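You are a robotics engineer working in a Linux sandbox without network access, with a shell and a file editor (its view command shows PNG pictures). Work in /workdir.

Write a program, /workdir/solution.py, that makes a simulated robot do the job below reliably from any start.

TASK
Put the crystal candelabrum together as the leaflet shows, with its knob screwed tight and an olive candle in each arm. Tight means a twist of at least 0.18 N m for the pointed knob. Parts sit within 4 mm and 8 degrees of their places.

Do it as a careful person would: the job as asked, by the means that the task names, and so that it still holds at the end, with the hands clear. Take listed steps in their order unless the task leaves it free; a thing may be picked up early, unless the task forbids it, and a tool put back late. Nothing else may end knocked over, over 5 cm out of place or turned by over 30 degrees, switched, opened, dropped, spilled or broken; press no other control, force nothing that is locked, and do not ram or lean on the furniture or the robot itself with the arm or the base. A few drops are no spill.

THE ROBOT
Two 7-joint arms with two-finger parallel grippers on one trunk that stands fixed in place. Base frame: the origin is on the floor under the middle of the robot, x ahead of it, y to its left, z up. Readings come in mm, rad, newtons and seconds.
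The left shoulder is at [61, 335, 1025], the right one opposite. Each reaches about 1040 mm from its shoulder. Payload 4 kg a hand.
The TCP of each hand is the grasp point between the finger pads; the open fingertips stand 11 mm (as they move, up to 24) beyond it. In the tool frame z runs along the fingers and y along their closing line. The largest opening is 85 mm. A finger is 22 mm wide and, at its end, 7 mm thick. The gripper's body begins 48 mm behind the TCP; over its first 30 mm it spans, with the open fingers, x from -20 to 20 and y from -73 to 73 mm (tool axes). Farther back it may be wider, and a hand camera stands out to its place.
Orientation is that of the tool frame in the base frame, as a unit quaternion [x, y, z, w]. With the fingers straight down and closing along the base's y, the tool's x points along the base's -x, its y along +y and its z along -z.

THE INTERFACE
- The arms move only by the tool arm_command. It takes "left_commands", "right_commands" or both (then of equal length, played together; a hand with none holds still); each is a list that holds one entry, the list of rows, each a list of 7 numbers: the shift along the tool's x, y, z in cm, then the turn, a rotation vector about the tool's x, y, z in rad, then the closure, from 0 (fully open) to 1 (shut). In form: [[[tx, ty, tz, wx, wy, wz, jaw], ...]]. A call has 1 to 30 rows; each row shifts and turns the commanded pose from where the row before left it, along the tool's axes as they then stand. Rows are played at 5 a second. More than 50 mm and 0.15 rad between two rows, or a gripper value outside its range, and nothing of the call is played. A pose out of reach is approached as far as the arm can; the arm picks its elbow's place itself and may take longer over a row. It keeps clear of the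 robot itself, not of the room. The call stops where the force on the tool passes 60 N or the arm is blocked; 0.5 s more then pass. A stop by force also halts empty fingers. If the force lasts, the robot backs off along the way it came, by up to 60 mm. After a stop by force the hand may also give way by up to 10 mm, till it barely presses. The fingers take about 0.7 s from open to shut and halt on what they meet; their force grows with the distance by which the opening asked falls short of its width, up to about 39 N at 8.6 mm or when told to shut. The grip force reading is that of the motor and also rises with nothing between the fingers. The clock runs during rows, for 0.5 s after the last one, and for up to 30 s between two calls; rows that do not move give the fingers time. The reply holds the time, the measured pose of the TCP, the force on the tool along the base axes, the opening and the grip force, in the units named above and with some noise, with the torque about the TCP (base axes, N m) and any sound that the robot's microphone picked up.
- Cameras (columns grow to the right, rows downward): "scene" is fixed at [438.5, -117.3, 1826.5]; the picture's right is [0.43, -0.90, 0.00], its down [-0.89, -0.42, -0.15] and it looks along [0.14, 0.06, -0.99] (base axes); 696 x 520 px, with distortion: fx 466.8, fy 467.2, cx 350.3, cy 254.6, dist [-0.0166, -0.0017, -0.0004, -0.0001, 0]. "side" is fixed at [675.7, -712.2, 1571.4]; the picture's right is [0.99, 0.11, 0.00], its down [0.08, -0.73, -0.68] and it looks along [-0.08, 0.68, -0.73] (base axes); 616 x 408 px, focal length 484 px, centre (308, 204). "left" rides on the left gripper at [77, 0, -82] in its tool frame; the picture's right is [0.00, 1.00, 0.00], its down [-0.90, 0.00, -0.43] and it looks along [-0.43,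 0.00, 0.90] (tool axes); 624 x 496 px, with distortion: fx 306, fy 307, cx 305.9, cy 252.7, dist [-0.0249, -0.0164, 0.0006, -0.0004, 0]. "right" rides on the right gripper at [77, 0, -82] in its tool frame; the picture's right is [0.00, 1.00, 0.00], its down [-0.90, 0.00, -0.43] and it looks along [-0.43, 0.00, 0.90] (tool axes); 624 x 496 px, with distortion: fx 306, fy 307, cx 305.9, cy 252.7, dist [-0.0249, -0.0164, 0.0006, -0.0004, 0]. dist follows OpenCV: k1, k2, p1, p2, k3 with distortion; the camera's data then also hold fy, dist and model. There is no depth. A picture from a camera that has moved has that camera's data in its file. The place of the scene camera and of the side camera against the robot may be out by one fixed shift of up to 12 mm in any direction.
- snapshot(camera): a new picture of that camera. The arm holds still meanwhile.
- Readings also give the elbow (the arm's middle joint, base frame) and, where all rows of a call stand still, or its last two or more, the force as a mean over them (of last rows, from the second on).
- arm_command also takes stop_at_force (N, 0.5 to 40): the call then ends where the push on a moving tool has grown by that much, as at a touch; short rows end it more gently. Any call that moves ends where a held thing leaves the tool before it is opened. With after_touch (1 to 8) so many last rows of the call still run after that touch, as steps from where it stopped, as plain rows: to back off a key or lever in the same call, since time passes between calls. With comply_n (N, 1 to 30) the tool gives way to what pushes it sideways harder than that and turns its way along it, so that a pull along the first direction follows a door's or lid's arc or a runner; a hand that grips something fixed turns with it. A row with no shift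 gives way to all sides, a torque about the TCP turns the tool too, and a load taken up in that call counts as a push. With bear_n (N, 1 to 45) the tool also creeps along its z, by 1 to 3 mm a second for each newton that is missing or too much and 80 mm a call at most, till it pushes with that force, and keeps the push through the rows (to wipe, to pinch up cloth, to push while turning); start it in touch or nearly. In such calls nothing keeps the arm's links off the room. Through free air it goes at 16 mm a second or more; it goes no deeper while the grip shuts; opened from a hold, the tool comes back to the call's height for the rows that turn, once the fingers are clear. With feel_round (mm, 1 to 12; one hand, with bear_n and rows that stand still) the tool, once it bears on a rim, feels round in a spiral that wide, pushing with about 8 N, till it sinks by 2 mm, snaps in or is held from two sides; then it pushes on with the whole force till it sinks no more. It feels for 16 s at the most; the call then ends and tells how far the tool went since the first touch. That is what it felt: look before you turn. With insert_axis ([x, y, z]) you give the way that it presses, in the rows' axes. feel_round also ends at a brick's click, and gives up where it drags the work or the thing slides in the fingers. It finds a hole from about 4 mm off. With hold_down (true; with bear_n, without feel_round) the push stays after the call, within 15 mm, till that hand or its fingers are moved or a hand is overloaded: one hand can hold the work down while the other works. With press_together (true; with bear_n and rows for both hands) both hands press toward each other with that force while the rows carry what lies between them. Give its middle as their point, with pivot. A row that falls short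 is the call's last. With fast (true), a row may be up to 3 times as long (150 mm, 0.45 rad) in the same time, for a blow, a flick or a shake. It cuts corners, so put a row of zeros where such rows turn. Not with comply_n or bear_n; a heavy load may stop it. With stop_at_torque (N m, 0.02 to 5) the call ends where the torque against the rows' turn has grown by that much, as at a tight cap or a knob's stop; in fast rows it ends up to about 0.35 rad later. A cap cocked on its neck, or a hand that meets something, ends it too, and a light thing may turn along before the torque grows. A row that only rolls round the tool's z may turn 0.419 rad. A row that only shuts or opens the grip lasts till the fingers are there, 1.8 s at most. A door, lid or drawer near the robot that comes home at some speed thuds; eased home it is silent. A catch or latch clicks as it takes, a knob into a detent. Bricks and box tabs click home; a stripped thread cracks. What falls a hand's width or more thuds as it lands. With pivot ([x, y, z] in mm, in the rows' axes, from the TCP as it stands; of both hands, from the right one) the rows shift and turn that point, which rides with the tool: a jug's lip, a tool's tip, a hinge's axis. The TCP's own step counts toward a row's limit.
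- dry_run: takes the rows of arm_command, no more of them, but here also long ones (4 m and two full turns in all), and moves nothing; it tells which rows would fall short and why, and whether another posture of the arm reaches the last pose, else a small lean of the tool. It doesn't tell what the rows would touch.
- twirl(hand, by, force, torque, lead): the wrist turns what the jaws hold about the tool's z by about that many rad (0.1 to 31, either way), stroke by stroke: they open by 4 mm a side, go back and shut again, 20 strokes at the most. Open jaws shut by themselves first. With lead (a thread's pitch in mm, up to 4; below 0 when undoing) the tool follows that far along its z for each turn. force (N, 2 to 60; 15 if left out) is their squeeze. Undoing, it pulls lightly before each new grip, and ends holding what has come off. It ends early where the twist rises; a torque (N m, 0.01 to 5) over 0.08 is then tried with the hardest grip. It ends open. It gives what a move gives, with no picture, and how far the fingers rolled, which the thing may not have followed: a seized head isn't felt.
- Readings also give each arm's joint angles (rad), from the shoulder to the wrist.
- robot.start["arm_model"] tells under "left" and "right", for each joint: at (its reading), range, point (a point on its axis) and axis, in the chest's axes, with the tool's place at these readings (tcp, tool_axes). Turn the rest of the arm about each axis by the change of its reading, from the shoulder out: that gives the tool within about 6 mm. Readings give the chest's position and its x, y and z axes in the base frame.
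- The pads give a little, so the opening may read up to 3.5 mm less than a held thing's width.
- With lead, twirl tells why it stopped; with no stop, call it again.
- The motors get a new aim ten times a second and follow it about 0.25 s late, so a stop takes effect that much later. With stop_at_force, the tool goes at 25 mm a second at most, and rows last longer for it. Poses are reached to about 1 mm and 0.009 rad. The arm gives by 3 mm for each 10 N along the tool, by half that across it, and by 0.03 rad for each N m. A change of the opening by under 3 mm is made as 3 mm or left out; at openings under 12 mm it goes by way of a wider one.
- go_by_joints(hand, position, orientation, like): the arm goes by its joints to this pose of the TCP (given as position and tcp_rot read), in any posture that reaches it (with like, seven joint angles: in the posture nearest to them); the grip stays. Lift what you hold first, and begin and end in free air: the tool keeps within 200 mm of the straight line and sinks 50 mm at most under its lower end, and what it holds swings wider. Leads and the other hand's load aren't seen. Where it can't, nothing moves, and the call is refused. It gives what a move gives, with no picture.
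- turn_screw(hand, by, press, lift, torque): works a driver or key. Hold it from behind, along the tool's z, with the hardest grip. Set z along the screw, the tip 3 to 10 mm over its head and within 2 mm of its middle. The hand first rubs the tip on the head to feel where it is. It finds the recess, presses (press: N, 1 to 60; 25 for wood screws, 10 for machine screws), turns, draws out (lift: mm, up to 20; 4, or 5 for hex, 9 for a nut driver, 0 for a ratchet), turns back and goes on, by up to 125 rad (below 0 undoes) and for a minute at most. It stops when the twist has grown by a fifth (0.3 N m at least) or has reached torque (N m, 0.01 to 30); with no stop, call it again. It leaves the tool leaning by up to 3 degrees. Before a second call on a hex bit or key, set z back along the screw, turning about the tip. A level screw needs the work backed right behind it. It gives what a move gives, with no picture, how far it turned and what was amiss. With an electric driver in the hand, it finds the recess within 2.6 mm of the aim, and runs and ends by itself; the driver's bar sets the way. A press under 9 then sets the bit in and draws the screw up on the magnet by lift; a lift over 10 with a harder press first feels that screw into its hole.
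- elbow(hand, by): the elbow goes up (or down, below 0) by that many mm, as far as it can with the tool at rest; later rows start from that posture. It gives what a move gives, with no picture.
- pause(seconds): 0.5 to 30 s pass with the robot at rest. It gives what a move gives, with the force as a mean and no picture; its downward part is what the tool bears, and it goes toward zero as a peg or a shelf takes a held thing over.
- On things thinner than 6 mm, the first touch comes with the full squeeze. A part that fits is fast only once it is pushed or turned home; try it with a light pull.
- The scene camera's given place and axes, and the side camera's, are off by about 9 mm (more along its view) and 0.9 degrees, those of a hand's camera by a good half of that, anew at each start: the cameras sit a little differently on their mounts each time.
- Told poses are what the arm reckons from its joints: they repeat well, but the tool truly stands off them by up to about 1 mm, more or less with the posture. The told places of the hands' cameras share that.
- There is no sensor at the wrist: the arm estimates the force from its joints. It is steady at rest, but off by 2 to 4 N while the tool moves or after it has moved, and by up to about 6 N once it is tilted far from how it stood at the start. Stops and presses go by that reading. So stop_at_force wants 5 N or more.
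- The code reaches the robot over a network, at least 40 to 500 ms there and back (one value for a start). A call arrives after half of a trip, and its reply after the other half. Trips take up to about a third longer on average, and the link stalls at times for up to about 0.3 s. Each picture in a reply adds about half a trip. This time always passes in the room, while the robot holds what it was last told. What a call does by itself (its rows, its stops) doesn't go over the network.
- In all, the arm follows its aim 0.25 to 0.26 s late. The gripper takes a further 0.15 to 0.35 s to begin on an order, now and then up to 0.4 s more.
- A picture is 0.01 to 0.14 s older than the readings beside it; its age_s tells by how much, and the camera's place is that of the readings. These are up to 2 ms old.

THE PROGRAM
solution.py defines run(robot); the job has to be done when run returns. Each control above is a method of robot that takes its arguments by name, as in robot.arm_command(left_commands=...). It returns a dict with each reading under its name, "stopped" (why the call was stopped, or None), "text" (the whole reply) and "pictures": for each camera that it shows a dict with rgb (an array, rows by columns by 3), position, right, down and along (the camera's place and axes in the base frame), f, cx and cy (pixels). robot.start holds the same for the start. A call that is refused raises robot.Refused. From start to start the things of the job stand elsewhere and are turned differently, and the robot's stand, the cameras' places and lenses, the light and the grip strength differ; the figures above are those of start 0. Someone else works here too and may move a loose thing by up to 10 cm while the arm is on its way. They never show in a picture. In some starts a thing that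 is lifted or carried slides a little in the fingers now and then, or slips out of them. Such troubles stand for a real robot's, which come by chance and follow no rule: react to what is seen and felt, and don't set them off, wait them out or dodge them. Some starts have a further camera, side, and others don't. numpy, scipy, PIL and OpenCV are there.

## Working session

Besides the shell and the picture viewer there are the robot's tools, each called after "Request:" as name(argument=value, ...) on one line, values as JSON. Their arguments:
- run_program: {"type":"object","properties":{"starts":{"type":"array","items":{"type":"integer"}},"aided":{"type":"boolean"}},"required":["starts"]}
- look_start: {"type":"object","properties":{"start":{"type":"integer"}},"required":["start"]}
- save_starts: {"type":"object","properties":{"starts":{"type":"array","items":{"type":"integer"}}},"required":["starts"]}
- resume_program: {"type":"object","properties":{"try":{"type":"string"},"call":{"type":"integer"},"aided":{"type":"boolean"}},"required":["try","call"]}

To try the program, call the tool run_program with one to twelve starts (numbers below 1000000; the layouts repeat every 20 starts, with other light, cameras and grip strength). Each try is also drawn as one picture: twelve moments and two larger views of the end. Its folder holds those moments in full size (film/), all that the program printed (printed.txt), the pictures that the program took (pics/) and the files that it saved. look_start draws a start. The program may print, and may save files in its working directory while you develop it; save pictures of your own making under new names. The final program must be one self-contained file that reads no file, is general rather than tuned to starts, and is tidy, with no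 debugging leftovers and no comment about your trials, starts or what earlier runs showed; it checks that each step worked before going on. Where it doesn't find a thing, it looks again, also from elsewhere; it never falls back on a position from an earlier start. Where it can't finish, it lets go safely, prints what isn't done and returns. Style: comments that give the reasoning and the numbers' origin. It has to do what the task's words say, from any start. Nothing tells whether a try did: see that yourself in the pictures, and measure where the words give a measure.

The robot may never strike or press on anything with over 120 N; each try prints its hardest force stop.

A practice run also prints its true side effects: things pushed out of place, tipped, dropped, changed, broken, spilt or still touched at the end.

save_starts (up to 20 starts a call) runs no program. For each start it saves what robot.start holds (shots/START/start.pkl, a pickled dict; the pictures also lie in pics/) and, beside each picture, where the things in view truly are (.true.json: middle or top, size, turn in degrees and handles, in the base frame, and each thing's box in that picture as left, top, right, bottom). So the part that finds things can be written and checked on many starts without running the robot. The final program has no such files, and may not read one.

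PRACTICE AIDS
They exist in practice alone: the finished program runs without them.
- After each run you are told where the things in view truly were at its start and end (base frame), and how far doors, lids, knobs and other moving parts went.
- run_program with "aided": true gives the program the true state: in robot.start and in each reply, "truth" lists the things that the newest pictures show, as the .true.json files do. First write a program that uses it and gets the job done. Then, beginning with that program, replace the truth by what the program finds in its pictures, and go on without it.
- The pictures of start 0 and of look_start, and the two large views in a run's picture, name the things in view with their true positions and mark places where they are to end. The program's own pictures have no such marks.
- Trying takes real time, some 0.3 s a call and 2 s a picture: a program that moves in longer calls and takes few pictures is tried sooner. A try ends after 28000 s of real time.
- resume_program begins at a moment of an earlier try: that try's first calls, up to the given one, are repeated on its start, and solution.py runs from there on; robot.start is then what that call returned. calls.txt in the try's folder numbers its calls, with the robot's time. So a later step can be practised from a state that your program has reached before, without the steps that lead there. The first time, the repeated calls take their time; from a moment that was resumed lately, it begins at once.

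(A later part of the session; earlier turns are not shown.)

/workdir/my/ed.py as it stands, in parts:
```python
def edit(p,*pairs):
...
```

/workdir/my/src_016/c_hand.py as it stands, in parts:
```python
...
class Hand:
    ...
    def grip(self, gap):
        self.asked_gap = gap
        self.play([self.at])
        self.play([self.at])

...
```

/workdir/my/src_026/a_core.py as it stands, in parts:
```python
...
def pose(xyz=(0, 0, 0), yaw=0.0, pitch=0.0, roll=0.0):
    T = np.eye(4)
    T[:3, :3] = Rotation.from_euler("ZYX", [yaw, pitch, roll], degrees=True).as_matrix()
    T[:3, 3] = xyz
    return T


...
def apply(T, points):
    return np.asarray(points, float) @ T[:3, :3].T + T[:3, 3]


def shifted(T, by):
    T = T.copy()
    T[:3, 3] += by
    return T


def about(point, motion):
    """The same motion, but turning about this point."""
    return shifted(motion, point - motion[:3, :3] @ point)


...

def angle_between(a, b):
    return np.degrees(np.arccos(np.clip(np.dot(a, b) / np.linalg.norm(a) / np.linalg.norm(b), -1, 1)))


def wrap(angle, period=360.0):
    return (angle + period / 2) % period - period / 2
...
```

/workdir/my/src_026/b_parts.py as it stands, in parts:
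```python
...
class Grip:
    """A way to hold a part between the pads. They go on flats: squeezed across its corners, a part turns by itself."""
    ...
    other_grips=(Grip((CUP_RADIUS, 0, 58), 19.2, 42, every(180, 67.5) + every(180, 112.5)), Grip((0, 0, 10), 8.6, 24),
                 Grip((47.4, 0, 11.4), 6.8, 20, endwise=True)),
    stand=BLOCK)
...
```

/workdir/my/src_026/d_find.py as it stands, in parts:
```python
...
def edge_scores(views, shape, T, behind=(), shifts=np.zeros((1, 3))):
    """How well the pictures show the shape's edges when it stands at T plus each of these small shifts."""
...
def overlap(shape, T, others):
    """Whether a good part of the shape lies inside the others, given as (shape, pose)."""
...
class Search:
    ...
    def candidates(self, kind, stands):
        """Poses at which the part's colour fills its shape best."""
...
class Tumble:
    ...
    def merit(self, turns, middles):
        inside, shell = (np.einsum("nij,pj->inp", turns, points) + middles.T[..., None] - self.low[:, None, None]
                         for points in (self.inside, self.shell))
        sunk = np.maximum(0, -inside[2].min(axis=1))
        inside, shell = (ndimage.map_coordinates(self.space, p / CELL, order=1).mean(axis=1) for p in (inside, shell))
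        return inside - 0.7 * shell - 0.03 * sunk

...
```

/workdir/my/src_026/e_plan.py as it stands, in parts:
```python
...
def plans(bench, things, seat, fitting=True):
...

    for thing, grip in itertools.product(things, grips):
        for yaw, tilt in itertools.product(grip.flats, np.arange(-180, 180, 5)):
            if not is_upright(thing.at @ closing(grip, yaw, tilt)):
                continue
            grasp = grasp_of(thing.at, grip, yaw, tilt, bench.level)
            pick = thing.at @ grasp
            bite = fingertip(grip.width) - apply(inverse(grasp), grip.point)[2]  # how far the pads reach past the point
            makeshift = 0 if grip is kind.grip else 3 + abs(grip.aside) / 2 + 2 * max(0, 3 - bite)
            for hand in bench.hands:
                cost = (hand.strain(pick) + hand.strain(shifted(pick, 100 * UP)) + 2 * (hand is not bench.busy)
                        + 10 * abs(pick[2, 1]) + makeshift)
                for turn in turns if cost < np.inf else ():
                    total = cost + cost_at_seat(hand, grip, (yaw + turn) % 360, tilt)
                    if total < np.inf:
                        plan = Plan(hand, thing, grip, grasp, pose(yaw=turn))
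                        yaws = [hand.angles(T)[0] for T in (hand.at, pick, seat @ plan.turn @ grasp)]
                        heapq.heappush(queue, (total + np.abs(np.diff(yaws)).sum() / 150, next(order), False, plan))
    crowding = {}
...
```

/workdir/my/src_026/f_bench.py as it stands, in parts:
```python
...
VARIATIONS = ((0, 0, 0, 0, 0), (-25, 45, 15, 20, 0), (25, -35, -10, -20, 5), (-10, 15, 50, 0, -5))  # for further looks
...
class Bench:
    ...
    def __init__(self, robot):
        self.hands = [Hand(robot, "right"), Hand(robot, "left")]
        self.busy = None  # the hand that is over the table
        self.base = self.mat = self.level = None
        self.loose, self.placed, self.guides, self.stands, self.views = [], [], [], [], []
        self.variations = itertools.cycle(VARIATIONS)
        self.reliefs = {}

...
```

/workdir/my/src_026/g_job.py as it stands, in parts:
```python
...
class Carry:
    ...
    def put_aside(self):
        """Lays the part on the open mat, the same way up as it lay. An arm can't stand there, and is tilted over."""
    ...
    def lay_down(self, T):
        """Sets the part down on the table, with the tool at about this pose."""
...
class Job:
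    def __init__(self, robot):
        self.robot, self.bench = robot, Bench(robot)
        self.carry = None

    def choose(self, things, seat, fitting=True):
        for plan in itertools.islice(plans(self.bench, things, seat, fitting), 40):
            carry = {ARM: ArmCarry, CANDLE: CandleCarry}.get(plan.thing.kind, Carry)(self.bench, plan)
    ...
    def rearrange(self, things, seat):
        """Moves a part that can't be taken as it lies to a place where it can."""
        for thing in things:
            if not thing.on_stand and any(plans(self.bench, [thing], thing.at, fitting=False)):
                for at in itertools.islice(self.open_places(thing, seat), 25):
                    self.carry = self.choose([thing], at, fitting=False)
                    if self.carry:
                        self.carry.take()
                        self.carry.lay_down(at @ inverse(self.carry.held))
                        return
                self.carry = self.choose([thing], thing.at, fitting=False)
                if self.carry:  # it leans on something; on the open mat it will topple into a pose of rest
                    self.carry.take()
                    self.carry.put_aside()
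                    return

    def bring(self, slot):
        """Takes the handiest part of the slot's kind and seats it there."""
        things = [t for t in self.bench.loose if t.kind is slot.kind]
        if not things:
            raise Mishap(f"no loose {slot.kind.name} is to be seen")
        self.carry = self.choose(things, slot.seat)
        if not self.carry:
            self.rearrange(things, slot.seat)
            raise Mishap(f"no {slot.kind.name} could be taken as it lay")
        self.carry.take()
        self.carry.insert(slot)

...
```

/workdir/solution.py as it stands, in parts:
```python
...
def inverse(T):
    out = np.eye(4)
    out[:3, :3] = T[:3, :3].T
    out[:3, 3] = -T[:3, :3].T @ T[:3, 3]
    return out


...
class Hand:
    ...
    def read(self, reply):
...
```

```bash
cd /workdir; for s in 80 84; do echo == $s; grep "PLAN\|MISHAP\|DROP\|took\|stock\|laid\|  !\|pre d" runs/026_start$s/log.txt | grep -v "NO PLAN" | awk '$1>=130' | cut -c1-175 | head -70; done; grep -h "FLIP\|STRAIGHTEN" runs/026_start8[15]/log.txt | cut -c1-170
```

```text
== 80
 137   428 PLAN 0.1s arm  (65.6, 0, 58) left from [751. 254. 786.] [157.2   9.   -2.5] to [604. -30. 836.] [156.9  10.    0. ]
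 139   431   pre d [-1.1 -0.3  0. ] [-89.1   2.7   0. ] s1.16 j7 2
 143   439   took gap 19.6 grip 33.6 held [-0.3  0.   0.7]
 161   465 PLAN 0.1s arm  (65.6, 0, 58) left from [689. 253. 786.] [202.4   6.   -2.5] to [605.  14. 836.] [22.3  5.   0. ]
 163   469   pre d [-0.9 -0.4  0. ] [-89.2   2.7  -0. ] s1.09 j7 -45
 167   477   took gap 19.2 grip 34.2 held [-0.1  0.   0.7]
 186   505 PLAN 0.1s arm  (65.6, 0, 58) left from [627. 253. 786.] [157.7   9.   -2.5] to [585.  -8. 836.] [67.1 10.   0. ]
 188   511   pre d [-0.5 -0.3  0. ] [-88.8   2.7   0. ] s1.14 j7 -4
 192   519   took gap 19.6 grip 33.8 held [0.3 0.  0.9]
 194   521 DROP arm 30 [621.8 302.9 801.6]
 196   524 MISHAP <run_path>.Mishap: let go on purpose
 222   550 stock 8.9s base [605.7  -9.1 744.8] 0.07 off [ 0.5 -0.2  0.5] bal [array([93., 90., 90.]), array([104., 100.,  95.])] mat [ 525.7 -364.1] [865.7 345.9] missing {}
 224   565 PLAN 0.2s arm MOVE (47.4, 0, 11.4) left from [666. 233. 758.] [185.2  -0.    7.6] to [675. 235. 748.] [137.   10.1  23.3]
 226   569   pre d [ 0.2 -0.1  0. ] [-175.2   -5.5  -82.7] s0.95 j7 -24
 229   574 MISHAP <run_path>.Mishap: the fingers closed to 12.0 mm, which is not the arm
 257   606 stock 7.5s base [605.7  -9.1 744.8] 0.07 off [ 0.5 -0.2  0.5] bal [array([93., 90., 90.]), array([104., 100.,  95.])] mat [ 525.7 -364.1] [865.7 345.9] missing {}
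 259   619 PLAN 0.2s arm MOVE (47.4, 0, 11.4) left from [667. 233. 758.] [186.3   4.4   6.7] to [675. 235. 748.] [139.   14.7  23.7]
 261   623   pre d [-0.8 -0.   0. ] [-174.4   -5.6  -83.8] s0.92 j7 -34
 264   629 MISHAP <run_path>.Mishap: the fingers closed to 12.4 mm, which is not the arm
 292   659 stock 6.4s base [605.7  -9.1 744.8] 0.07 off [ 0.5 -0.2  0.5] bal [array([93., 90., 90.]), array([104., 100.,  95.])] mat [ 525.7 -364.1] [865.7 345.9] missing {}
 294   670 PLAN 0.2s arm MOVE (47.4, 0, 11.4) left from [666. 232. 758.] [186.1  -1.1   7. ] to [675. 235. 748.] [137.   10.1  23.3]
 296   674   pre d [0.  0.1 0. ] [-174.    -6.1  -84.1] s0.99 j7 -30
 299   680 MISHAP <run_path>.Mishap: the fingers closed to 12.0 mm, which is not the arm
 327   709 stock 8.6s base [605.7  -9.1 744.8] 0.07 off [ 0.5 -0.2  0.5] bal [array([93., 90., 90.]), array([104., 100.,  95.])] mat [ 525.7 -364.1] [865.7 345.9] missing {}
 329   723 PLAN 0.2s arm MOVE (47.4, 0, 11.4) left from [665. 233. 757.] [185.6  -0.3   7.8] to [710. 200. 748.] [137.   10.1  23.3]
 331   726   pre d [-0.6 -0.7 -0. ] [-174.8   -6.1  -83.3] s0.96 j7 -28
 334   732 MISHAP <run_path>.Mishap: the fingers closed to 12.4 mm, which is not the arm
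 362   762 stock 7.2s base [605.7  -9.1 744.8] 0.07 off [ 0.5 -0.2  0.5] bal [array([93., 90., 90.]), array([104., 100.,  95.])] mat [ 525.7 -364.1] [865.7 345.9] missing {}
 364   774 PLAN 0.2s arm MOVE (47.4, 0, 11.4) left from [664. 232. 758.] [186.3   4.2   6.9] to [710. 200. 748.] [139.   14.7  23.7]
 366   778   pre d [-0.6 -0.2  0. ] [-174.3   -6.3  -83.2] s0.92 j7 -28
 369   784 MISHAP <run_path>.Mishap: the fingers closed to 0.0 mm, which is not the arm
 397   815 stock 7.3s base [605.7  -9.1 744.8] 0.07 off [ 0.5 -0.2  0.5] bal [array([93., 90., 90.]), array([104., 100.,  95.])] mat [ 525.7 -364.1] [865.7 345.9] missing {}
 399   828 PLAN 0.2s arm MOVE (47.4, 0, 11.4) left from [667. 233. 758.] [187.1  -0.3   7.2] to [675. 235. 748.] [137.   10.1  23.3]
 401   832   pre d [-0.3 -0.3  0. ] [-173.4   -6.2  -83.8] s0.99 j7 -32
 404   837 MISHAP <run_path>.Mishap: the fingers closed to 12.0 mm, which is not the arm
 432   868 stock 6.3s base [605.7  -9.1 744.8] 0.07 off [ 0.5 -0.2  0.5] bal [array([93., 90., 90.]), array([104., 100.,  95.])] mat [ 525.7 -364.1] [865.7 345.9] missing {}
 434   880 PLAN 0.2s arm MOVE (47.4, 0, 11.4) left from [666. 233. 758.] [187.7  -0.4   7.3] to [675. 235. 748.] [137.   10.1  23.3]
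 436   883   pre d [-0.1 -0.2  0. ] [-172.9   -6.4  -84.3] s0.98 j7 -33
 439   889 MISHAP <run_path>.Mishap: the fingers closed to 0.0 mm, which is not the arm
 467   919 stock 8.1s base [605.7  -9.1 744.8] 0.07 off [ 0.5 -0.2  0.5] bal [array([93., 90., 90.]), array([104., 100.,  95.])] mat [ 525.7 -364.1] [865.7 345.9] missing {}
 469   932 PLAN 0.2s arm MOVE (65.6, 0, 58) left from [676. 233. 758.] [104.2  14.   15.4] to [710. 235. 748.] [39.8 13.3 15.6]
 471   935   pre d [-1.  -0.1  0. ] [-160.1    4.   -67.4] s1.10 j7 54
 475   943   took gap 19.2 grip 33.8 held [-0.1  0.   0.7]
 480   955   laid [645.7 245.8 759.3]
 480   955 MISHAP <run_path>.Mishap: no arm could be taken as it lay
 506   984 stock 1.8s base [605.7  -9.1 744.8] 0.07 off [ 0.5 -0.2  0.5] bal [array([93., 90., 90.]), array([104., 100.,  95.])] mat [ 525.7 -364.1] [865.7 345.9] missing {}
 508   990 PLAN 0.1s arm  (65.6, 0, 58) left from [644. 241. 757.] [ 21.2 -47.1  23.1] to [585.  -8. 836.] [67.1 20.   0. ]
 510   994   pre d [2.7 1.7 0. ] [136.2   3.8 -71.4] s0.63 j7 55
 510   994   pre d [2.7 1.7 0. ] [136.2   3.8 -71.4] s0.63 j7 55
 514  1002   took gap 20.4 grip 33.5 held [0.8 0.  0.6]
 531  1030 PLAN 0.5s ring  (0, 0, 5) right from [ 711. -315.  750.] [-105.3   15.    -0. ] to [693.  -9. 879.] [-136.    13.6   -1.5]
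 533  1034   pre d [-1.2 -0.3  0. ] [-0.2  0.   0. ] s1.21 j7 77
 537  1042   took gap 46.4 grip 33.7 held [-0.7  0.   0.3]
 551  1064 PLAN 0.5s ring  (0, 0, 5) right from [ 711. -220.  750.] [-135.4   10.     0. ] to [607.  80. 879.] [-135.2    8.6    1.4]
 553  1068   pre d [-0.9  0.   0. ] [-1.  0.  0.] s0.95 j7 35
 557  1075   took gap 48.0 grip 33.7 held [ 0.5  0.  -0. ]
 571  1097 PLAN 0.4s ring  (0, 0, 5) right from [ 793. -316.  750.] [-164.8   15.     0. ] to [605. -97. 879.] [-165.7   15.5   -2. ]
 573  1103   pre d [-0.5  1.   0. ] [-0.3  0.   0. ] s1.01 j7 16
 577  1111   took gap 46.4 grip 33.9 held [-0.1  0.  -0.7]
 591  1132 PLAN 0.3s ring  (0, 0, 5) right from [ 793. -219.  750.] [-164.7   15.     0. ] to [517.  -6. 879.] [-165.7   16.9    0.5]
 593  1136   pre d [-1.7 -0.9  0. ] [0.3 0.  0. ] s0.87 j7 7
 597  1144   took gap 46.4 grip 33.7 held [ 0.6  0.  -0.2]
 611  1166 PLAN 0.7s candle  (0, 0, 85) right from [ 561. -310.  803.] [-150.    20.2   -0. ] to [694. -11. 882.] [-151.    18.3   -1.1]
 613  1170   pre d [-1.3 -1.7  0. ] [ 0.  -0.5 -0.4] s1.05 j7 41
 617  1178   took gap 12.8 grip 33.9 held [ 1.  0. -1.]
 628  1196 PLAN 0.6s candle  (0, 0, 85) right from [ 626. -310.  803.] [-150.   15.   -0.] to [607.  79. 882.] [-149.9   14.     1.8]
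 630  1201   pre d [-1.4 -0.6 -0. ] [-0.  -0.3  0.5] s1.10 j7 32
 634  1209   took gap 12.8 grip 33.6 held [ 0.   0.  -0.6]
 648  1231 PLAN 0.6s candle  (0, 0, 85) right from [ 561. -230.  803.] [-150.    10.1    0.2] to [605. -99. 882.] [-150.5   11.    -1.8]
 650  1236   pre d [-0.9 -0.5 -0. ] [-0.  -0.8  0.2] s1.09 j7 18
== 84
 136   205    ! arm_command stopped in row 2 (right hand): it sank and bears again, or is held from two sides; the commanded pose is now the measured one ['the right tool went
 137   268    ! twirl None ['fingers rolled: 15.184', 'strokes: 6']
 138   328    ! twirl None ['fingers rolled: 12.741', 'strokes: 5']
 139   393    ! twirl the twist at the wrist rose to the torque asked for ['fingers rolled: 10.21', 'strokes: 6']
 140   405    ! twirl the twist at the wrist rose to the torque asked for ['fingers rolled: 0.017', 'strokes: 2']
 146   412 PLAN 0.3s arm  (65.6, 0, 58) left from [565. 252. 786.] [23.4 14.   2.6] to [627. -10. 836.] [112.5  15.    0. ]
 148   415   pre d [ 0.6 -0.6  0. ] [-89.9   2.7   0. ] s0.95 j7 153
 152   422   took gap 19.2 grip 34.8 held [0.  0.  0.3]
 170   447 PLAN 0.1s arm  (65.6, 0, 58) left from [690. 252. 786.] [156.8   9.   -2.5] to [605. -31. 836.] [156.9  10.    0. ]
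 172   450   pre d [-1.1 -0.3  0. ] [-89.4   2.7  -0. ] s1.08 j7 31
 176   456   took gap 19.7 grip 35.1 held [-1.1  0.  -0.1]
 198   484 PLAN 0.1s arm  (65.6, 0, 58) left from [628. 252. 786.] [202.3   6.   -2.5] to [606.  13. 836.] [22.  5.  0.]
 200   488   pre d [-0.6 -0.7  0. ] [-89.4   2.7  -0. ] s1.07 j7 -15
 204   495   took gap 19.2 grip 34.9 held [ 0.6  0.  -0.3]
 206   497 DROP arm 30 [623.3 303.7 801.9]
 208   500 MISHAP <run_path>.Mishap: let go on purpose
 234   523 stock 9.7s base [605.   -9.9 744.8] -0.01 off [-0.  -0.3 -0.1] bal [array([118., 117., 116.]), array([102., 104., 109.])] mat [ 525.  -364.9] [865.  345.1] missing 
 236   538 PLAN 0.1s arm  (65.6, 0, 58) left from [752. 252. 786.] [201.4  11.   -2.5] to [606.  13. 836.] [22. 10.  0.]
 238   541   pre d [-1.7 -0.6  0. ] [-89.5   2.7   0. ] s1.08 j7 -15
 242   549   took gap 19.2 grip 34.9 held [-0.   0.   0.4]
 258   571 PLAN 0.2s arm MOVE (47.4, 0, 11.4) left from [668. 235. 758.] [185.1  -0.9   6.7] to [674. 234. 748.] [137.   10.1  23.3]
 260   580   pre d [-0.3  0.1  0. ] [-175.2   -6.4  -84.1] s0.97 j7 17
 263   584 MISHAP <run_path>.Mishap: the fingers closed to 11.9 mm, which is not the arm
 291   610 stock 6.3s base [605.   -9.9 744.8] -0.01 off [-0.  -0.3 -0.1] bal [array([118., 117., 116.]), array([102., 104., 109.])] mat [ 525.  -364.9] [865.  345.1] missing 
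 293   621 PLAN 0.2s arm MOVE (0, 0, 10) left from [668. 235. 758.] [274.4  12.3  -5.5] to [752. 157. 748.] [179.7  -3.    5.5]
 295   627   pre d [-0.4 -0.6  0. ] [-174.1   -6.2  -85.6] s1.04 j7 -89
 299   633    ! arm_command stopped in row 5 (left hand): the held thing left the tool; the commanded pose is now the measured one []
 299   633 MISHAP <run_path>.Mishap: stopped in row 5 (left hand): the held thing left the tool; the commanded pose is now the measured one
 327   660 stock 8.7s base [605.   -9.9 744.8] -0.01 off [-0.  -0.3 -0.1] bal [array([118., 117., 116.]), array([102., 104., 109.])] mat [ 525.  -364.9] [865.  345.1] missing 
 329   674 PLAN 0.2s arm MOVE (0, 0, 10) left from [671. 238. 758.] [274.3  12.1  -5.1] to [752. 157. 748.] [179.7  -3.    5.5]
 331   680   pre d [-0.3  0.1 -0. ] [-173.1   -5.9  -82.7] s0.98 j7 -89
 335   686   took gap 10.5 grip 34.4 held [ 0.2  0.  -0.1]
 340   699   laid [715.2 209.8 757.5]
 340   699 MISHAP <run_path>.Mishap: no arm could be taken as it lay
 366   723 stock 1.7s base [605.   -9.9 744.8] -0.01 off [-0.  -0.3 -0.1] bal [array([118., 117., 116.]), array([102., 104., 109.])] mat [ 525.  -364.9] [865.  345.1] missing 
 368   729 PLAN 0.1s arm  (65.6, 0, 58) left from [715. 211. 759.] [155.8  44.3 -21.9] to [584.  -9. 836.] [246.9 -20.    0. ]
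 370   733   pre d [-0.5 -1.1 -0. ] [ 89.8   5.  -67.9] s1.14 j7 125
 374   740   took gap 19.7 grip 35.2 held [ 0.1  0.  -0.5]
 375   741    ! arm_command stopped in row 4 (left hand): the held thing left the tool; the commanded pose is now the measured one []
 375   741 MISHAP <run_path>.Mishap: stopped in row 4 (left hand): the held thing left the tool; the commanded pose is now the measured one
 405   784 stock 7.4s base [605.   -9.9 744.8] -0.01 off [-0.  -0.3 -0.1] bal [array([118., 117., 116.]), array([102., 104., 109.])] mat [ 525.  -364.9] [865.  345.1] missing 
 407   797 PLAN 0.2s arm MOVE (0, 0, 10) left from [702. 262. 764.] [80.3 13.  -6.6] to [787. 263. 748.] [177.8  21.9  -5.9]
 409   800   pre d [-0.8  0.6  0. ] [171.8   5.7  57.2] s0.90 j7 73
 413   807   took gap 10.5 grip 34.6 held [-0.2  0.  -0.4]
 418   819   laid [751.  210.  760.3]
 418   819 MISHAP <run_path>.Mishap: no arm could be taken as it lay
 444   843 stock 1.6s base [605.   -9.9 744.8] -0.01 off [-0.  -0.3 -0.1] bal [array([118., 117., 116.]), array([102., 104., 109.])] mat [ 525.  -364.9] [865.  345.1] missing 
 445   843 PLAN 0.1s arm  (65.6, 0, 58) right from [746. 214. 759.] [-31.9 -42.4  32. ] to [584.  -9. 836.] [-113.1   25.     0. ]
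 447   852   pre d [ 4.1 -6.   0.2] [-96.5   0.3  74.8] s0.77 j7 68
 447   852   pre d [ 4.1 -6.   0.2] [-96.5   0.3  74.8] s0.77 j7 68
 451   859   took gap 19.7 grip 34.5 held [0.8 0.  0.2]
 490   911 PLAN 0.5s ring  (0, 0, 5) right from [ 710. -221.  750.] [-135.   15.    0.] to [694. -10. 879.] [-136.    13.6   -1.5]
 492   915   pre d [-0.4  0.5  0. ] [0.4 0.  0. ] s1.41 j7 52
 496   922   took gap 48.1 grip 34.6 held [-0.7  0.   0.7]
 510   941 PLAN 0.4s ring  (0, 0, 5) right from [ 710. -315.  750.] [-133.9   10.     0. ] to [607.  79. 879.] [-135.4    8.6    1.4]
 512   945   pre d [0.3 0.8 0. ] [-0.6  0.   0. ] s1.09 j7 58
 516   953   took gap 48.1 grip 34.7 held [0.5 0.  0.1]
 527   970 PLAN 0.4s ring  (0, 0, 5) right from [ 792. -316.  750.] [-163.   15.    0.] to [605. -97. 879.] [-166.1   15.5   -2. ]
 529   975   pre d [0.1 0.9 0. ] [0.2 0.  0. ] s1.14 j7 27
 533   982   took gap 46.4 grip 34.5 held [-0.2  0.   0.3]
 547  1001 PLAN 0.3s ring  (0, 0, 5) right from [ 792. -220.  750.] [-164.1   15.     0. ] to [518. -11. 879.] [-164.6   16.9    0.5]
 549  1005   pre d [-0.4  0.3  0. ] [0.4 0.  0. ] s0.91 j7 17
 553  1012   took gap 45.9 grip 34.9 held [0.8 0.  0.3]
 567  1032 PLAN 0.8s candle  (0, 0, 85) right from [ 625. -230.  803.] [-180.1   19.8   -0.3] to [695. -11. 882.] [-165.8   18.1   -0.5]
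 569  1036   pre d [-1.4 -0.5 -0. ] [ 0.  -0.2  0. ] s1.21 j7 -2
 573  1043   took gap 12.7 grip 34.5 held [-0.4  0.  -1.2]
 587  1061 PLAN 0.7s candle  (0, 0, 85) right from [ 625. -310.  803.] [-150.1   15.3   -0.5] to [607.  79. 882.] [-150.1   14.     1.8]
 589  1066   pre d [-1.8 -0.4 -0. ] [-0.  -0.1  0.5] s1.17 j7 45
 593  1074   took gap 12.7 grip 35.0 held [0.  0.  0.5]
 604  1090 PLAN 0.7s candle  (0, 0, 85) right from [ 561. -230.  803.] [-149.9   10.     0.4] to [605. -99. 882.] [-150.9   11.    -1.8]
  34    73 FLIP [0.623, 0.593, 0.614, 1.37, -1.007, 1.499, -1.159]
  34    69 FLIP [0.644, 0.597, 0.656, 1.391, -1.033, 1.506, -1.131]
```

```bash
cd /workdir; grep -l STRAIGHTEN runs/02[56]_*/log.txt; cat src/d_find.py
```

```text
runs/026_start84/log.txt


# ---------------------------------------------------------------- finding things

CELL = 3.0  # mm, of the grids on which things are searched
USUAL_FILL = {BRASS: 0.55, OLIVE: 0.43, GLASS: 0.28}  # what a part's pattern scores on the part itself
LEVELS = np.arange(3.0, 125, 7)  # heights over the mat at which colours are collected


@dataclass(eq=False)
class Thing:
    kind: Kind
    at: np.ndarray
    score: float = 1.0  # how clearly it was seen; 1 is usual

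    @property
    def middle(self):
        return apply(self.at, self.kind.shape.middle)

    @property
    def solid(self):
        return self.kind.shape, self.at

    @property
    def on_stand(self):
        return self.kind.stand is BLOCK and self.at[2, 2] > 0.8


def colour_grid(views, xs, ys, z):
    """A map of each of COLOURS on a level plane, averaged over the pictures that show it."""
    points, total, seen = lattice(xs, ys, [z])[:, :, 0], 0, 0
    for view in views:
        uv = view.project(points)
        total = total + np.array([view.tint(colour, uv) for colour in COLOURS])
        seen = seen + sample(view.free, uv)
    return total / np.maximum(seen, min(2, len(views)))


def turned(pattern, yaw):
    middle = (len(pattern) - 1) / 2
    return cv2.warpAffine(pattern, cv2.getRotationMatrix2D((middle, middle), yaw, 1), pattern.shape)


def correlate(layers, patterns, yaw):
    return sum(cv2.filter2D(layer, -1, turned(pattern, yaw), borderType=cv2.BORDER_CONSTANT)
               for layer, pattern in zip(layers, patterns))


def find_base(views):
    """The rough pose of the base: a brass disc on a pale square on blue, at the height where all pictures agree."""
    xs, ys, offsets = np.arange(350, 1000, 5.0), np.arange(-550, 550, 5.0), np.arange(-100, 101, 5.0)
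    cells = lattice(offsets, offsets)
    radius, side = np.linalg.norm(cells, axis=2), abs(cells).max(axis=2)
    patterns = [(m / m.sum() / 3).astype(np.float32) for m in (radius < 44, (radius > 47) & (side < 55),
                                                               (side > 57) & (side < 70))]
    best = 0.6, None  # the leaflet's drawings and the like reach 0.45
    for z in np.arange(600, 950, 5.0):
        colours = colour_grid(views, xs, ys, z)[[BRASS, PALE, BLUE]]
        for yaw in range(-45, 45, 10):
            score = correlate(colours, patterns, yaw)
            i, j = np.unravel_index(score.argmax(), score.shape)
            if score[i, j] > best[0]:
                best = score[i, j], pose((xs[i], ys[j], z - 18), yaw)
    return best[1]


@cache
def patterns_of(kind):
    """For each of LEVELS that the part reaches: plus where it is, minus in a shell round it."""
    T = kind.rest(0)
    corners = apply(T, kind.shape.corners)
    cells = np.ceil((np.linalg.norm(corners[:, :2], axis=1).max() + 10) / CELL)
    offsets = np.arange(-cells, cells + 1) * CELL
    points = lattice(offsets, offsets, LEVELS[LEVELS < corners[:, 2].max() + 1])
    depth = kind.shape.depth(apply(inverse(T), points.reshape(-1, 3))).reshape(points.shape[:3])
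    inside, shell = depth > -2, (depth < -4) & (depth > -10)
    if kind is RING:  # only its rim shows
        radius = np.linalg.norm(points[..., :2], axis=-1)
        inside, shell = abs(radius - 21) < 4.5, abs(radius - 31) < 3.5
    inside, shell = (m / np.maximum(m.sum(axis=(0, 1)), 8) for m in (inside, shell))  # thin levels count as well
    return (inside / inside.sum() - shell / shell.sum()).astype(np.float32).transpose(2, 0, 1)


def edge_scores(views, shape, T, behind=(), shifts=np.zeros((1, 3))):
    """How well the pictures show the shape's edges when it stands at T plus each of these small shifts."""
    total, count = np.zeros(len(shifts)), 0
    middle = apply(T, shape.middle)
    for view in views:
        _, uv, normals, weight = view.edges(shape, inverse(view.camera) @ T, behind)
        moves = view.project(middle + shifts) - view.project(middle)
        if len(uv):
            total += view.edge_match(uv + moves[:, None], normals, shape.colour) @ weight
            count += weight.sum()
    return total / max(count, 30)


def refine(views, shape, T, spread, frame, behind=()):
    """The pose near T at which the shape fits the pictures. It may shift along and turn about the frame's axes."""
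    def moved(x):
        return frame @ step(x) @ inverse(frame) @ T

    items = [(v, shape, lambda x, to=inverse(v.camera): to @ moved(x), behind, True) for v in views]
    return moved(fit_edges(items, spread, (4, 3, 2, 2)))


def locate(views, shape, T, within, turn, spread, behind=()):
    """The shape's pose and edge score in the pictures, looked for within so many mm and degrees of T."""
    offsets = np.arange(-within, within + 0.1, 1.5)
    shifts = lattice(offsets, offsets, [0.0]).reshape(-1, 3)
    best = -np.inf, T
    for yaw in np.linspace(-turn, turn, 1 + 2 * int(np.ceil(turn / 5))):
        trial = about(apply(T, shape.middle), pose(yaw=yaw)) @ T
        scores = edge_scores(views, shape, trial, behind, shifts)
        if scores.max() > best[0]:
            best = scores.max(), shifted(trial, shifts[scores.argmax()])
    T = refine(views, shape, best[1], spread, pose(T[:3, 3]), behind)
    return T, edge_scores(views, shape, T, behind)[0]


def locate_loose(views, kind, T, behind=(), within=6):
    """A loose part near T. One that lies on its side may rest on something, and a candle may lean in its block."""
    fallen = T[2, 2] < 0.8
    lean = 2.0 if fallen or kind is CANDLE else 0.0
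    turn = 8 if fallen or kind.period > 45 else 0 if kind is CANDLE else kind.period / 2
    rise = 2.0 if fallen and len(views) > 1 else 0.0  # one picture doesn't tell the height
    at, score = locate(views, kind.shape, T, within, turn, [2, 2, rise, lean, lean, 3 * bool(turn)], behind)
    return Thing(kind, at, score / kind.sharpness)


def toppled(views, kind, T):
    """The pose of a bead if it lies on its side at T. Its bore and its facets streak it along its axis."""
    def streaks(at):
        points, total = apply(at, 0.3 * kind.shape.middle + 0.7 * kind.shape.filling), 0
        for view in views:
            uv = view.project(points)
            along = view.project(points + at[:3, 2]) - uv
            total += view.edge_match(uv, along[:, ::-1] * (1, -1) / np.hypot(*along.T)[:, None], None).mean()
        return total

    # Either end may be the top: it is the one nearer to the robot.
    return max((pose(T[:3, 3], yaw) @ kind.rest(1) for yaw in range(90, 270, 5)), key=streaks)


def calibrate(hand, views, base):
    """Fits the camera's mount and the base's pose together to pictures of the base from several sides.

    The told mount is off by up to 13 mm and 1 degree. A second round adds the finger pads, in the pictures where
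    the light falls on their sides; that ties the camera to the fingertips within about 0.3 mm."""
    for reaches in ((16, 12, 8, 5, 3), (8, 5, 3, 2, 2)):
        def mount(x, start=hand.mount):
            return start @ step(x[:6])

        def standing(x, start=base):
            return start @ step([*x[6:9], 0, 0, x[9]])

        items = [(v, BASE, lambda x, v=v: inverse(v.tool @ mount(x)) @ standing(x), (), True) for v in views]
        if hand.calibrated:
            items += [(v, PadSides(v.gap), lambda x: inverse(mount(x)), (), False)
                      for v in views if tool_angles(v.tool)[1] > 15]
        x = fit_edges(items, [5, 5, 8, 1, 1, 1, 10, 10, 10, 5], reaches)
        hand.mount, base, hand.calibrated = mount(x), standing(x), True
        for view in views:
            view.forget()
    if edge_scores(views, BASE, base)[0] < 0.55:  # a good fit scores 0.8
        raise Mishap(f"the {hand.side} camera's pictures of the base do not agree")
    return base


def balance_colours(hand, views, base):
    """Scales the camera's red, green and blue so that the mat round the base has its usual colour."""
    points = apply(base, lathe((82, 0), (92, 0), sides=60))
    shown = np.vstack([sample(v.raw, v.project(points))[sample(v.free, v.project(points)) > 0] for v in views])
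    hand.balance = MAT_COLOUR / np.median(shown, axis=0)
    for view in views:
        view.forget()


def find_mat(views, base):
    """The outline of the blue mat on which the base stands."""
    xs, ys = base[:2, 3, None] + np.arange(-600, 600, 5.0)
    cells, (labels, _) = lattice(xs, ys), ndimage.label(colour_grid(views, xs, ys, base[2, 3])[BLUE] > 0.45)
    near = labels[(np.linalg.norm(cells - base[:2, 3], axis=2) < 130) & (labels > 0)]
    points = cells[labels == np.bincount(near).argmax()]
    return points[ConvexHull(points).vertices]


def closest(views, point, count):
    """The nearest pictures that show this point."""
    showing = [v for v in views if sample(v.free, v.project(point)[None])[0]]
    return sorted(showing, key=lambda v: np.linalg.norm(v.camera[:3, 3] - point))[:count]


def overlap(shape, T, others):
    """Whether a good part of the shape lies inside the others, given as (shape, pose)."""
    points = apply(T, shape.filling)
    inside = np.zeros(len(points), bool)
    for other, at in others:
        if np.linalg.norm(at[:2, 3] - T[:2, 3]) < 200:
            inside |= other.depth(apply(inverse(at), points)) > -1
    return inside.mean() > 0.2


class Search:
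    """Looks for loose parts that stand as they are laid out, in an area of the table given as a convex outline."""

    def __init__(self, views, outline, level):
        self.views, self.level = views, level
        low, high = outline.min(axis=0), outline.max(axis=0)
        self.xs, self.ys = (np.arange(a - 60, b + 60, CELL) for a, b in zip(low, high))
        self.grid = np.stack([colour_grid(views, self.xs, self.ys, level + z) for z in LEVELS], axis=1)
        self.area = np.zeros(self.grid.shape[2:], np.uint8)
        cv2.fillConvexPoly(self.area, ((outline - low + 60) / CELL)[:, ::-1].round().astype(np.int32), 1)

    def odds(self, kind, stands):
        """Glass is easily mistaken for the mat's edge or for clutter, and is most likely near its stand."""
        homes = np.array([at[:2, 3] for shape, at in stands if shape is kind.stand])
        if kind.colour != GLASS or not len(homes):
            return self.area
        distance = np.linalg.norm(lattice(self.xs, self.ys)[:, :, None] - homes, axis=3).min(axis=2)
        return cv2.erode(self.area, disc(6)) * (0.9 + 0.4 * ramp(distance, 90, 20))

    def candidates(self, kind, stands):
        """Poses at which the part's colour fills its shape best."""
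        T, yaws = kind.rest(0), np.arange(0, kind.period if kind.period > 45 else 1, 10)
        scores = np.array([correlate(self.grid[kind.colour], patterns_of(kind), yaw) for yaw in yaws])
        best = scores.max(axis=0) * self.odds(kind, stands)
        peaks = np.argwhere((best == cv2.dilate(best, disc(4))) & (best > 0.08))
        for i, j in sorted(peaks, key=lambda p: -best[tuple(p)])[:30]:
            yield best[i, j], pose((self.xs[i], self.ys[j], self.level), yaws[scores[:, i, j].argmax()]) @ T

    def find(self, wanted, taken, stands, fallen):
        """Loose parts, as many of each kind as wanted at most, and the stands: those known and any more.

        The best matches are taken first, and no other may overlap them or what is taken already. Parts on stands
        come before the rest, so that their wooden blocks are not mistaken for brass. If parts may have fallen, beads
        are tried on their side as well, and a doubtful match of brass or wax is left to the search in any attitude."""
        found, stands = [], list(stands)
        for kind in (k for k in wanted if wanted[k]):
            others = taken if kind.stand is BLOCK else taken + stands
            trials = [c for c in self.candidates(kind, stands) if not overlap(kind.shape, c[1], others)]
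            for filled, T in trials[:wanted[kind] + 5]:
                views = closest(self.views, apply(T, kind.shape.middle), 4)
                if len(views) > 1:  # one picture alone doesn't tell how far away a thing is
                    poses = [T, toppled(views, kind, T)] if fallen and kind.stand is PIN else [T]
                    found.append(max((locate_loose(views, kind, at) for at in poses), key=lambda t: t.score))
                    found[-1].score *= filled / USUAL_FILL[kind.colour]
        things = []
        for thing in sorted(found, key=lambda t: (not (t.on_stand and t.score > 0.7), -t.score)):
            others = taken + [t.solid for t in things] + ([] if thing.on_stand else stands)
            if (thing.score > (0.7 if fallen and thing.kind.colour != GLASS else 0.45)
                    and sum(t.kind is thing.kind for t in things) < wanted[thing.kind]
                    and not overlap(*thing.solid, others)):
                things.append(thing)
                stand, T = thing.kind.stand, pose((*thing.at[:2, 3], self.level))
                if stand and thing.at[2, 2] > 0.8 and not overlap(stand, T, stands):
                    if stand is BLOCK:
                        T = locate(closest(self.views, T[:3, 3], 4), BLOCK, T, 0, 45, [0.5, 0.5, 0, 0, 0, 3],
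                                   [thing.solid])[0]
                    stands.append((stand, T))
        return things, stands


def without(view, solids):
    """The picture with these known things cut out of it. The plinth stays, as it has no part's colour."""
    known, rest = np.zeros_like(view.free), copy(view)
    for shape, at in solids:
        for solid in shape.solids[shape is BASE:]:
            cv2.fillConvexPoly(known, cv2.convexHull(view.project(apply(at, solid)).round().astype(np.int32)), 1)
    rest.free = view.free * (1 - cv2.dilate(known, disc(2)))
    rest.colours = [colour * rest.free for colour in view.colours]
    return rest


class Tumble:
    """Looks for a part of brass or wax in any attitude, as one that has fallen may lean on anything.

    Wherever all pictures show its colour and nothing known explains that, many random poses climb toward the one
    whose shape that colour fills best. The edges decide between the best of them."""

    def __init__(self, views, kind, solids, mat, level):
        self.views, self.kind, self.solids = views, kind, solids
        self.random = np.random.default_rng(0)
        self.low = np.r_[mat.min(axis=0) - 90, level - 9]  # the table lies 10 mm under the mat
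        xs, ys, zs = (np.arange(a, b, CELL) for a, b in zip(self.low, np.r_[mat.max(axis=0) + 90, level + 70]))
        bare = [without(view, solids) for view in views]
        self.space = np.dstack([colour_grid(bare, xs, ys, z)[kind.colour] ** 2 for z in zs])
        self.lumps = ndimage.gaussian_filter(self.space, 2) - ndimage.gaussian_filter(self.space, 5)
        self.lumps[xs < mat[:, 0].min()] = 0  # there the pictures show the floor
        shape = kind.shape
        points = self.random.uniform(shape.corners.min(axis=0) - 7, shape.corners.max(axis=0) + 7, (9000, 3))
        depth = shape.depth(points)
        self.inside, self.shell = (points[among][:120] - shape.middle for among in (depth > 0.5, abs(depth + 5) < 2))

    def merit(self, turns, middles):
        inside, shell = (np.einsum("nij,pj->inp", turns, points) + middles.T[..., None] - self.low[:, None, None]
                         for points in (self.inside, self.shell))
        sunk = np.maximum(0, -inside[2].min(axis=1))
        inside, shell = (ndimage.map_coordinates(self.space, p / CELL, order=1).mean(axis=1) for p in (inside, shell))
        return inside - 0.7 * shell - 0.03 * sunk

    def climb(self, seed):
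        """Poses that cover this point, each a local best, the best first."""
        turns = Rotation.random(6000, random_state=self.random).as_matrix()
        middles = seed - np.einsum("nij,nj->ni", turns, self.random.choice(self.inside, len(turns)))
        merit = self.merit(turns, middles)
        turns, middles, merit = (a[np.argsort(-merit)[:100]] for a in (turns, middles, merit))
        for size in np.geomspace(3, 0.4, 150):
            shift, turn = size * self.random.normal(size=(2, len(turns), 3))
            trial = Rotation.from_rotvec(3 * turn, degrees=True).as_matrix() @ turns, middles + shift
            gain = self.merit(*trial) - merit
            for now, new in zip((turns, middles, merit), (*trial, merit + gain)):
                now[gain > 0] = new[gain > 0]
        for i in np.argsort(-merit):
            T = pose(middles[i])
            T[:3, :3] = turns[i]
            yield T @ pose(-self.kind.shape.middle)

    def judge(self, T):
        shape = self.kind.shape
        views = closest(self.views, apply(T, shape.middle), 4)
        for _ in range(2):
            T = refine(views, shape, T, [3, 3, 3, 6, 6, 6], pose(apply(T, shape.middle)), self.solids)
        filled = self.merit(T[None, :3, :3], apply(T, [shape.middle]))[0]
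        return Thing(self.kind, T, edge_scores(views, shape, T, self.solids)[0] / self.kind.sharpness * filled / 0.7)

    def find(self):
        """The best match. A true one scores 0.7 or more, a false one 0.45 at most."""
        found, marks = [], [(0, 0, 0), (0, 0, 50), self.kind.shape.middle]  # blind to turns that don't show
        for _ in range(3):
            cell = np.array(np.unravel_index(self.lumps.argmax(), self.lumps.shape))
            self.lumps[tuple(slice(max(0, i - 12), i + 13) for i in cell)] = 0
            tried = []
            for T in self.climb(self.low + CELL * cell):
                if len(tried) < 6 and all(np.abs(apply(T, marks) - other).max() > 7 for other in tried):
                    tried.append(apply(T, marks))
                    found.append(self.judge(T))
        return max(found, key=lambda thing: thing.score)
```

```bash
cd /workdir; grep "PLAN\|MISHAP\|DROP\|took\|stock\|laid\|  !\|pre d" runs/026_start80/log.txt | grep -v "NO PLAN" | awk '$1>=650' | cut -c1-235 | head -40; cat runs/026_start80/printed.txt | tail -22 | cut -c1-200
```

```text
 650  1236   pre d [-0.9 -0.5 -0. ] [-0.  -0.8  0.2] s1.09 j7 18
 654  1244   took gap 12.8 grip 33.6 held [-0.2  0.   0.4]
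 656  1247 DROP candle 15 [ 567.2 -231.2  784.4]
 658  1249    ! arm_command None ['heard: thud, thud']
 658  1249 MISHAP <run_path>.Mishap: let go on purpose
 684  1278 stock 3.6s base [605.7  -9.1 744.8] 0.07 off [ 0.5 -0.2  0.5] bal [array([93., 90., 90.]), array([104., 100.,  95.])] mat [ 525.7 -364.1] [865.7 345.9] missing {'candle': 1}
 686  1286 PLAN 0.4s candle  (0, 0, 85) right from [ 626. -230.  803.] [-90.   10.   -0.3] to [605. -99. 882.] [-90.2  12.   -0. ]
 688  1290   pre d [ 0.3 -1.9 -0. ] [ 0.  -0.   0.3] s0.98 j7 84
 692  1298   took gap 12.8 grip 33.7 held [-0.   0.  -0.6]
 705  1318 MISHAP <run_path>.Mishap: no loose candle is to be seen
 731  1347 stock 3.5s base [605.7  -9.1 744.8] 0.07 off [ 0.5 -0.2  0.5] bal [array([93., 90., 90.]), array([104., 100.,  95.])] mat [ 525.7 -364.1] [865.7 345.9] missing {'candle': 1}
 731  1347 MISHAP <run_path>.Mishap: no loose candle is to be seen
 757  1378 stock 6.0s base [605.7  -9.1 744.8] 0.07 off [ 0.5 -0.2  0.5] bal [array([93., 90., 90.]), array([104., 100.,  95.])] mat [ 525.7 -364.1] [865.7 345.9] missing {'candle': 1}
 757  1378 MISHAP <run_path>.Mishap: no loose candle is to be seen
 783  1413 stock 5.7s base [605.7  -9.1 744.8] 0.07 off [ 0.5 -0.2  0.5] bal [array([93., 90., 90.]), array([104., 100.,  95.])] mat [ 525.7 -364.1] [865.7 345.9] missing {'candle': 1}
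 783  1413 MISHAP <run_path>.Mishap: no loose candle is to be seen
 809  1447 stock 4.4s base [605.7  -9.1 744.8] 0.07 off [ 0.5 -0.2  0.5] bal [array([93., 90., 90.]), array([104., 100.,  95.])] mat [ 525.7 -364.1] [865.7 345.9] missing {'candle': 1}
 809  1447 MISHAP <run_path>.Mishap: no loose candle is to be seen
 835  1481 stock 4.3s base [605.7  -9.1 744.8] 0.07 off [ 0.5 -0.2  0.5] bal [array([93., 90., 90.]), array([104., 100.,  95.])] mat [ 525.7 -364.1] [865.7 345.9] missing {'candle': 1}
 835  1481 MISHAP <run_path>.Mishap: no loose candle is to be seen
 861  1513 stock 5.9s base [605.7  -9.1 744.8] 0.07 off [ 0.5 -0.2  0.5] bal [array([93., 90., 90.]), array([104., 100.,  95.])] mat [ 525.7 -364.1] [865.7 345.9] missing {'candle': 1}
 861  1513 MISHAP <run_path>.Mishap: no loose candle is to be seen
  File "solution.py", line 1881, in run
    try: _run(Spy(robot))
         ~~~~^^^^^^^^^^^^
  File "solution.py", line 1766, in run
    job.build()
    ~~~~~~~~~^^
  File "solution.py", line 1760, in build
    self.fill_all([Slot(CANDLE, cup, pose((0, 0, CUP_FLOOR))) for cup in cups])
    ~~~~~~~~~~~~~^^^^^^^^^^^^^^^^^^^^^^^^^^^^^^^^^^^^^^^^^^^^^^^^^^^^^^^^^^^^^^
  File "solution.py", line 1746, in fill_all
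    return [self.fill(slot) for slot in slots]
            ~~~~~~~~~^^^^^^
  File "solution.py", line 1877, in fill
    return _fill(j, slot)
  File "solution.py", line 1739, in fill
    self.rescue()
    ~~~~~~~~~~~^^
  File "solution.py", line 1869, in rescue
    if ST['mis'] > ST.get('cap', 8): raise RuntimeError('too many mishaps')
                                     ^^^^^^^^^^^^^^^^^^^^^^^^^^^^^^^^^^^^^^
RuntimeError: too many mishaps
```

```bash
cd /workdir; grep -B6 -A8 STRAIGHTEN runs/026_start84/log.txt | cut -c1-190
```

```text
 366   723       candle [ 560. -230.  803.]  s1.04; candle [ 625. -310.  803.]  s1.19; candle [ 625. -230.  803.]  s1.16; candle [ 560. -310.  803.]  s1.00; ring [ 792. -316.  750.]  s1.15; 
 368   729 PLAN 0.1s arm  (65.6, 0, 58) left from [715. 211. 759.] [155.8  44.3 -21.9] to [584.  -9. 836.] [246.9 -20.    0. ]
 370   733   pre d [-0.5 -1.1 -0. ] [ 89.8   5.  -67.9] s1.14 j7 125
 374   740   took gap 19.7 grip 35.2 held [ 0.1  0.  -0.5]
 375   741    ! arm_command stopped in row 4 (left hand): the held thing left the tool; the commanded pose is now the measured one []
 375   741 MISHAP <run_path>.Mishap: stopped in row 4 (left hand): the held thing left the tool; the commanded pose is now the measured one
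 380   760   STRAIGHTEN left [ 400.2  399.6 1060. ] [-1.372, 0.538, -1.576, 1.677, 0.379, 1.412, 1.157]
 405   784 stock 7.4s base [605.   -9.9 744.8] -0.01 off [-0.  -0.3 -0.1] bal [array([118., 117., 116.]), array([102., 104., 109.])] mat [ 525.  -364.9] [865.  345.1] missing {}
 405   784       candle [ 560. -230.  803.]  s1.10; candle [ 625. -310.  803.]  s1.14; candle [ 625. -230.  803.]  s1.27; candle [ 560. -311.  803.]  s1.03; ring [ 792. -316.  750.]  s1.12; 
 405   784 NO PLAN 0.0s arm
 407   797 PLAN 0.2s arm MOVE (0, 0, 10) left from [702. 262. 764.] [80.3 13.  -6.6] to [787. 263. 748.] [177.8  21.9  -5.9]
 409   800   pre d [-0.8  0.6  0. ] [171.8   5.7  57.2] s0.90 j7 73
 413   807   took gap 10.5 grip 34.6 held [-0.2  0.  -0.4]
 418   819   laid [751.  210.  760.3]
 418   819 MISHAP <run_path>.Mishap: no arm could be taken as it lay
```

```bash
cd /workdir/my; python3 - <<'EOF'
from ed import edit
edit('src/b_parts.py',
("""                 Grip((47.4, 0, 11.4), 6.8, 20, endwise=True)),""",
 """                 Grip((47.4, 0, 11.4), 11.5, 24, endwise=True)),  # the rod's bend is that deep over a pad's width"""))
edit('src/e_plan.py',
("""            makeshift = 0 if grip is kind.grip else 3 + abs(grip.aside) / 2 + 2 * max(0, 3 - bite)
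""",
"""            makeshift = 0 if grip is kind.grip else 3 + abs(grip.aside) / 2 + 2 * max(0, 3 - bite)
            makeshift += 4 * bench.failed_grips.count((kind, *grip.point))
"""))
edit('src/f_bench.py',
("""        self.variations = itertools.cycle(VARIATIONS)
""","""        self.failed_grips = []  # kind and grip point, for each time that a part was lost or not taken
        self.variations = itertools.cycle(VARIATIONS)
"""))
edit('src/g_job.py',
("""                        self.carry.lay_down(at @ inverse(self.carry.held))
                        return
""","""                        return self.carry.lay_down(at @ inverse(self.carry.held))
"""),
("""                    self.carry.put_aside()
                    return

    def bring""","""                    return self.carry.put_aside()

    def bring"""),
("""            self.rearrange(things, slot.seat)
            raise""","""            self.rearrange(things, slot.seat)
            self.carry = None
            raise"""),
("""        self.carry = None
        if carry and hand.asked_gap == 0 and""","""        self.carry = None
        if carry:
            self.bench.failed_grips.append((carry.kind, *carry.grip.point))
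        if carry and hand.asked_gap == 0 and"""))
EOF
cd /workdir; awk 'length>120 {print FILENAME": "FNR": "length}' src/*.py; my/build.sh final; python3 -m pyflakes solution.py 2>&1 | head; python3 - <<'EOF'
import ast,re
s=open('/workdir/solution.py').read()
t=ast.parse(s)
names=[]
for n in ast.walk(t):
    if isinstance(n,(ast.FunctionDef,ast.ClassDef)): names.append(n.name)
for n in t.body:
    if isinstance(n,ast.Assign):
        for x in ast.walk(n.targets[0]):
            if isinstance(x,ast.Name): names.append(x.id)
for n in set(names):
    c=len(re.findall(r'\b'+n+r'\b',s))
    if c<2 and not n.startswith('__'): print('unused',n)
attrs=set(re.findall(r'self\.(\w+)',s))
for a in attrs:
    if len(re.findall(r'\.'+a+r'\b',s))<2 and 'def '+a not in s: print('attr',a)
EOF
head -5 solution.py; grep -n -i "start\b.*[0-9]\|trial\|practice\|earlier run\|debug" solution.py | head -20
```

```text
1777 solution.py
python3.13: No module named pyflakes
unused angle_between
unused run
attr ATTEMPTS
attr other_grips
attr laid
attr PATH
import heapq
import itertools
from copy import copy
from dataclasses import dataclass, replace
from functools import cache, cached_property
538:        self.shoulder = np.add(robot.start["chest position"], (61, 335 * self.sign, 0))
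593:    def between(self, start, end, stride, turn=8.0):
781:        trial = about(apply(T, shape.middle), pose(yaw=yaw)) @ T
782:        scores = edge_scores(views, shape, trial, behind, shifts)
784:            best = scores.max(), shifted(trial, shifts[scores.argmax()])
820:            return start @ step(x[:6])
823:            return start @ step([*x[6:9], 0, 0, x[9]])
909:            trials = [c for c in self.candidates(kind, stands) if not overlap(kind.shape, c[1], others)]
910:            for filled, T in trials[:wanted[kind] + 5]:
978:            trial = Rotation.from_rotvec(3 * turn, degrees=True).as_matrix() @ turns, middles + shift
979:            gain = self.merit(*trial) - merit
980:            for now, new in zip((turns, middles, merit), (*trial, merit + gain)):
1052:        height = max(T[2, 3] + self.lift(apply(T, points), 22) for T in [start] + hand.between(start, end, 20, 12))
1054:        return [shifted(T, (height - T[2, 3]) * UP) for T in (start, end) if T[2, 3] < height - 3] + [end]
1583:            start, aim = aim, self.leaning(stage, toward, touch - 2.5, lean)
```

```bash
cd /workdir; grep -l angle_between my/*.py; cd my; python3 - <<'EOF'
from ed import edit
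edit('src/a_core.py',
('''def angle_between(a, b):
    return np.degrees(np.arccos(np.clip(np.dot(a, b) / np.linalg.norm(a) / np.linalg.norm(b), -1, 1)))


''',''),
('''import heapq
''','''"""Puts the crystal candelabrum together in the leaflet's order: large bead, hub, small bead and knob onto the base's
stem, then four arms into the hub, a ring onto each arm, and a candle into each cup.

Only the hands' cameras are used. They are first calibrated on the base. Each part is then found on the mat by its
colour and its edges, seen again just before it is taken, seen together with its place just before it goes in, lowered
by touch, and checked in a last picture. After any mishap the hand lays down what it holds, the whole mat is searched
anew, and the step is repeated."""
import heapq
'''))
edit('src/d_find.py',
('''        trial = about(apply(T, shape.middle), pose(yaw=yaw)) @ T
        scores = edge_scores(views, shape, trial, behind, shifts)
        if scores.max() > best[0]:
            best = scores.max(), shifted(trial, shifts[scores.argmax()])''',
'''        guess = about(apply(T, shape.middle), pose(yaw=yaw)) @ T
        scores = edge_scores(views, shape, guess, behind, shifts)
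        if scores.max() > best[0]:
            best = scores.max(), shifted(guess, shifts[scores.argmax()])'''),
('''            trials = [c for c in self.candidates(kind, stands) if not overlap(kind.shape, c[1], others)]
            for filled, T in trials[:wanted[kind] + 5]:''',
'''            guesses = [c for c in self.candidates(kind, stands) if not overlap(kind.shape, c[1], others)]
            for filled, T in guesses[:wanted[kind] + 5]:'''),
('''            trial = Rotation.from_rotvec(3 * turn, degrees=True).as_matrix() @ turns, middles + shift
            gain = self.merit(*trial) - merit
            for now, new in zip((turns, middles, merit), (*trial, merit + gain)):''',
'''            nearby = Rotation.from_rotvec(3 * turn, degrees=True).as_matrix() @ turns, middles + shift
            gain = self.merit(*nearby) - merit
            for now, new in zip((turns, middles, merit), (*nearby, merit + gain)):'''))
EOF
cd /workdir; grep -n "angle_between" my/mock.py my/hook.py | head -3; my/build.sh dev; (time python3 /tmp/mem.py python3 my/mock.py 3 drop:arm) 2>&1 | tail -12 | cut -c1-200
```

```text
1889 solution.py
DROPPED arm [586.2 171.  759.3] 132.93634614081103
arm: the held thing left the tool
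arm: the arm does not go into its place
done: the candelabrum is together
peak MB 305.6796875

real	0m49.144s
user	0m52.814s
sys	0m0.355s
```

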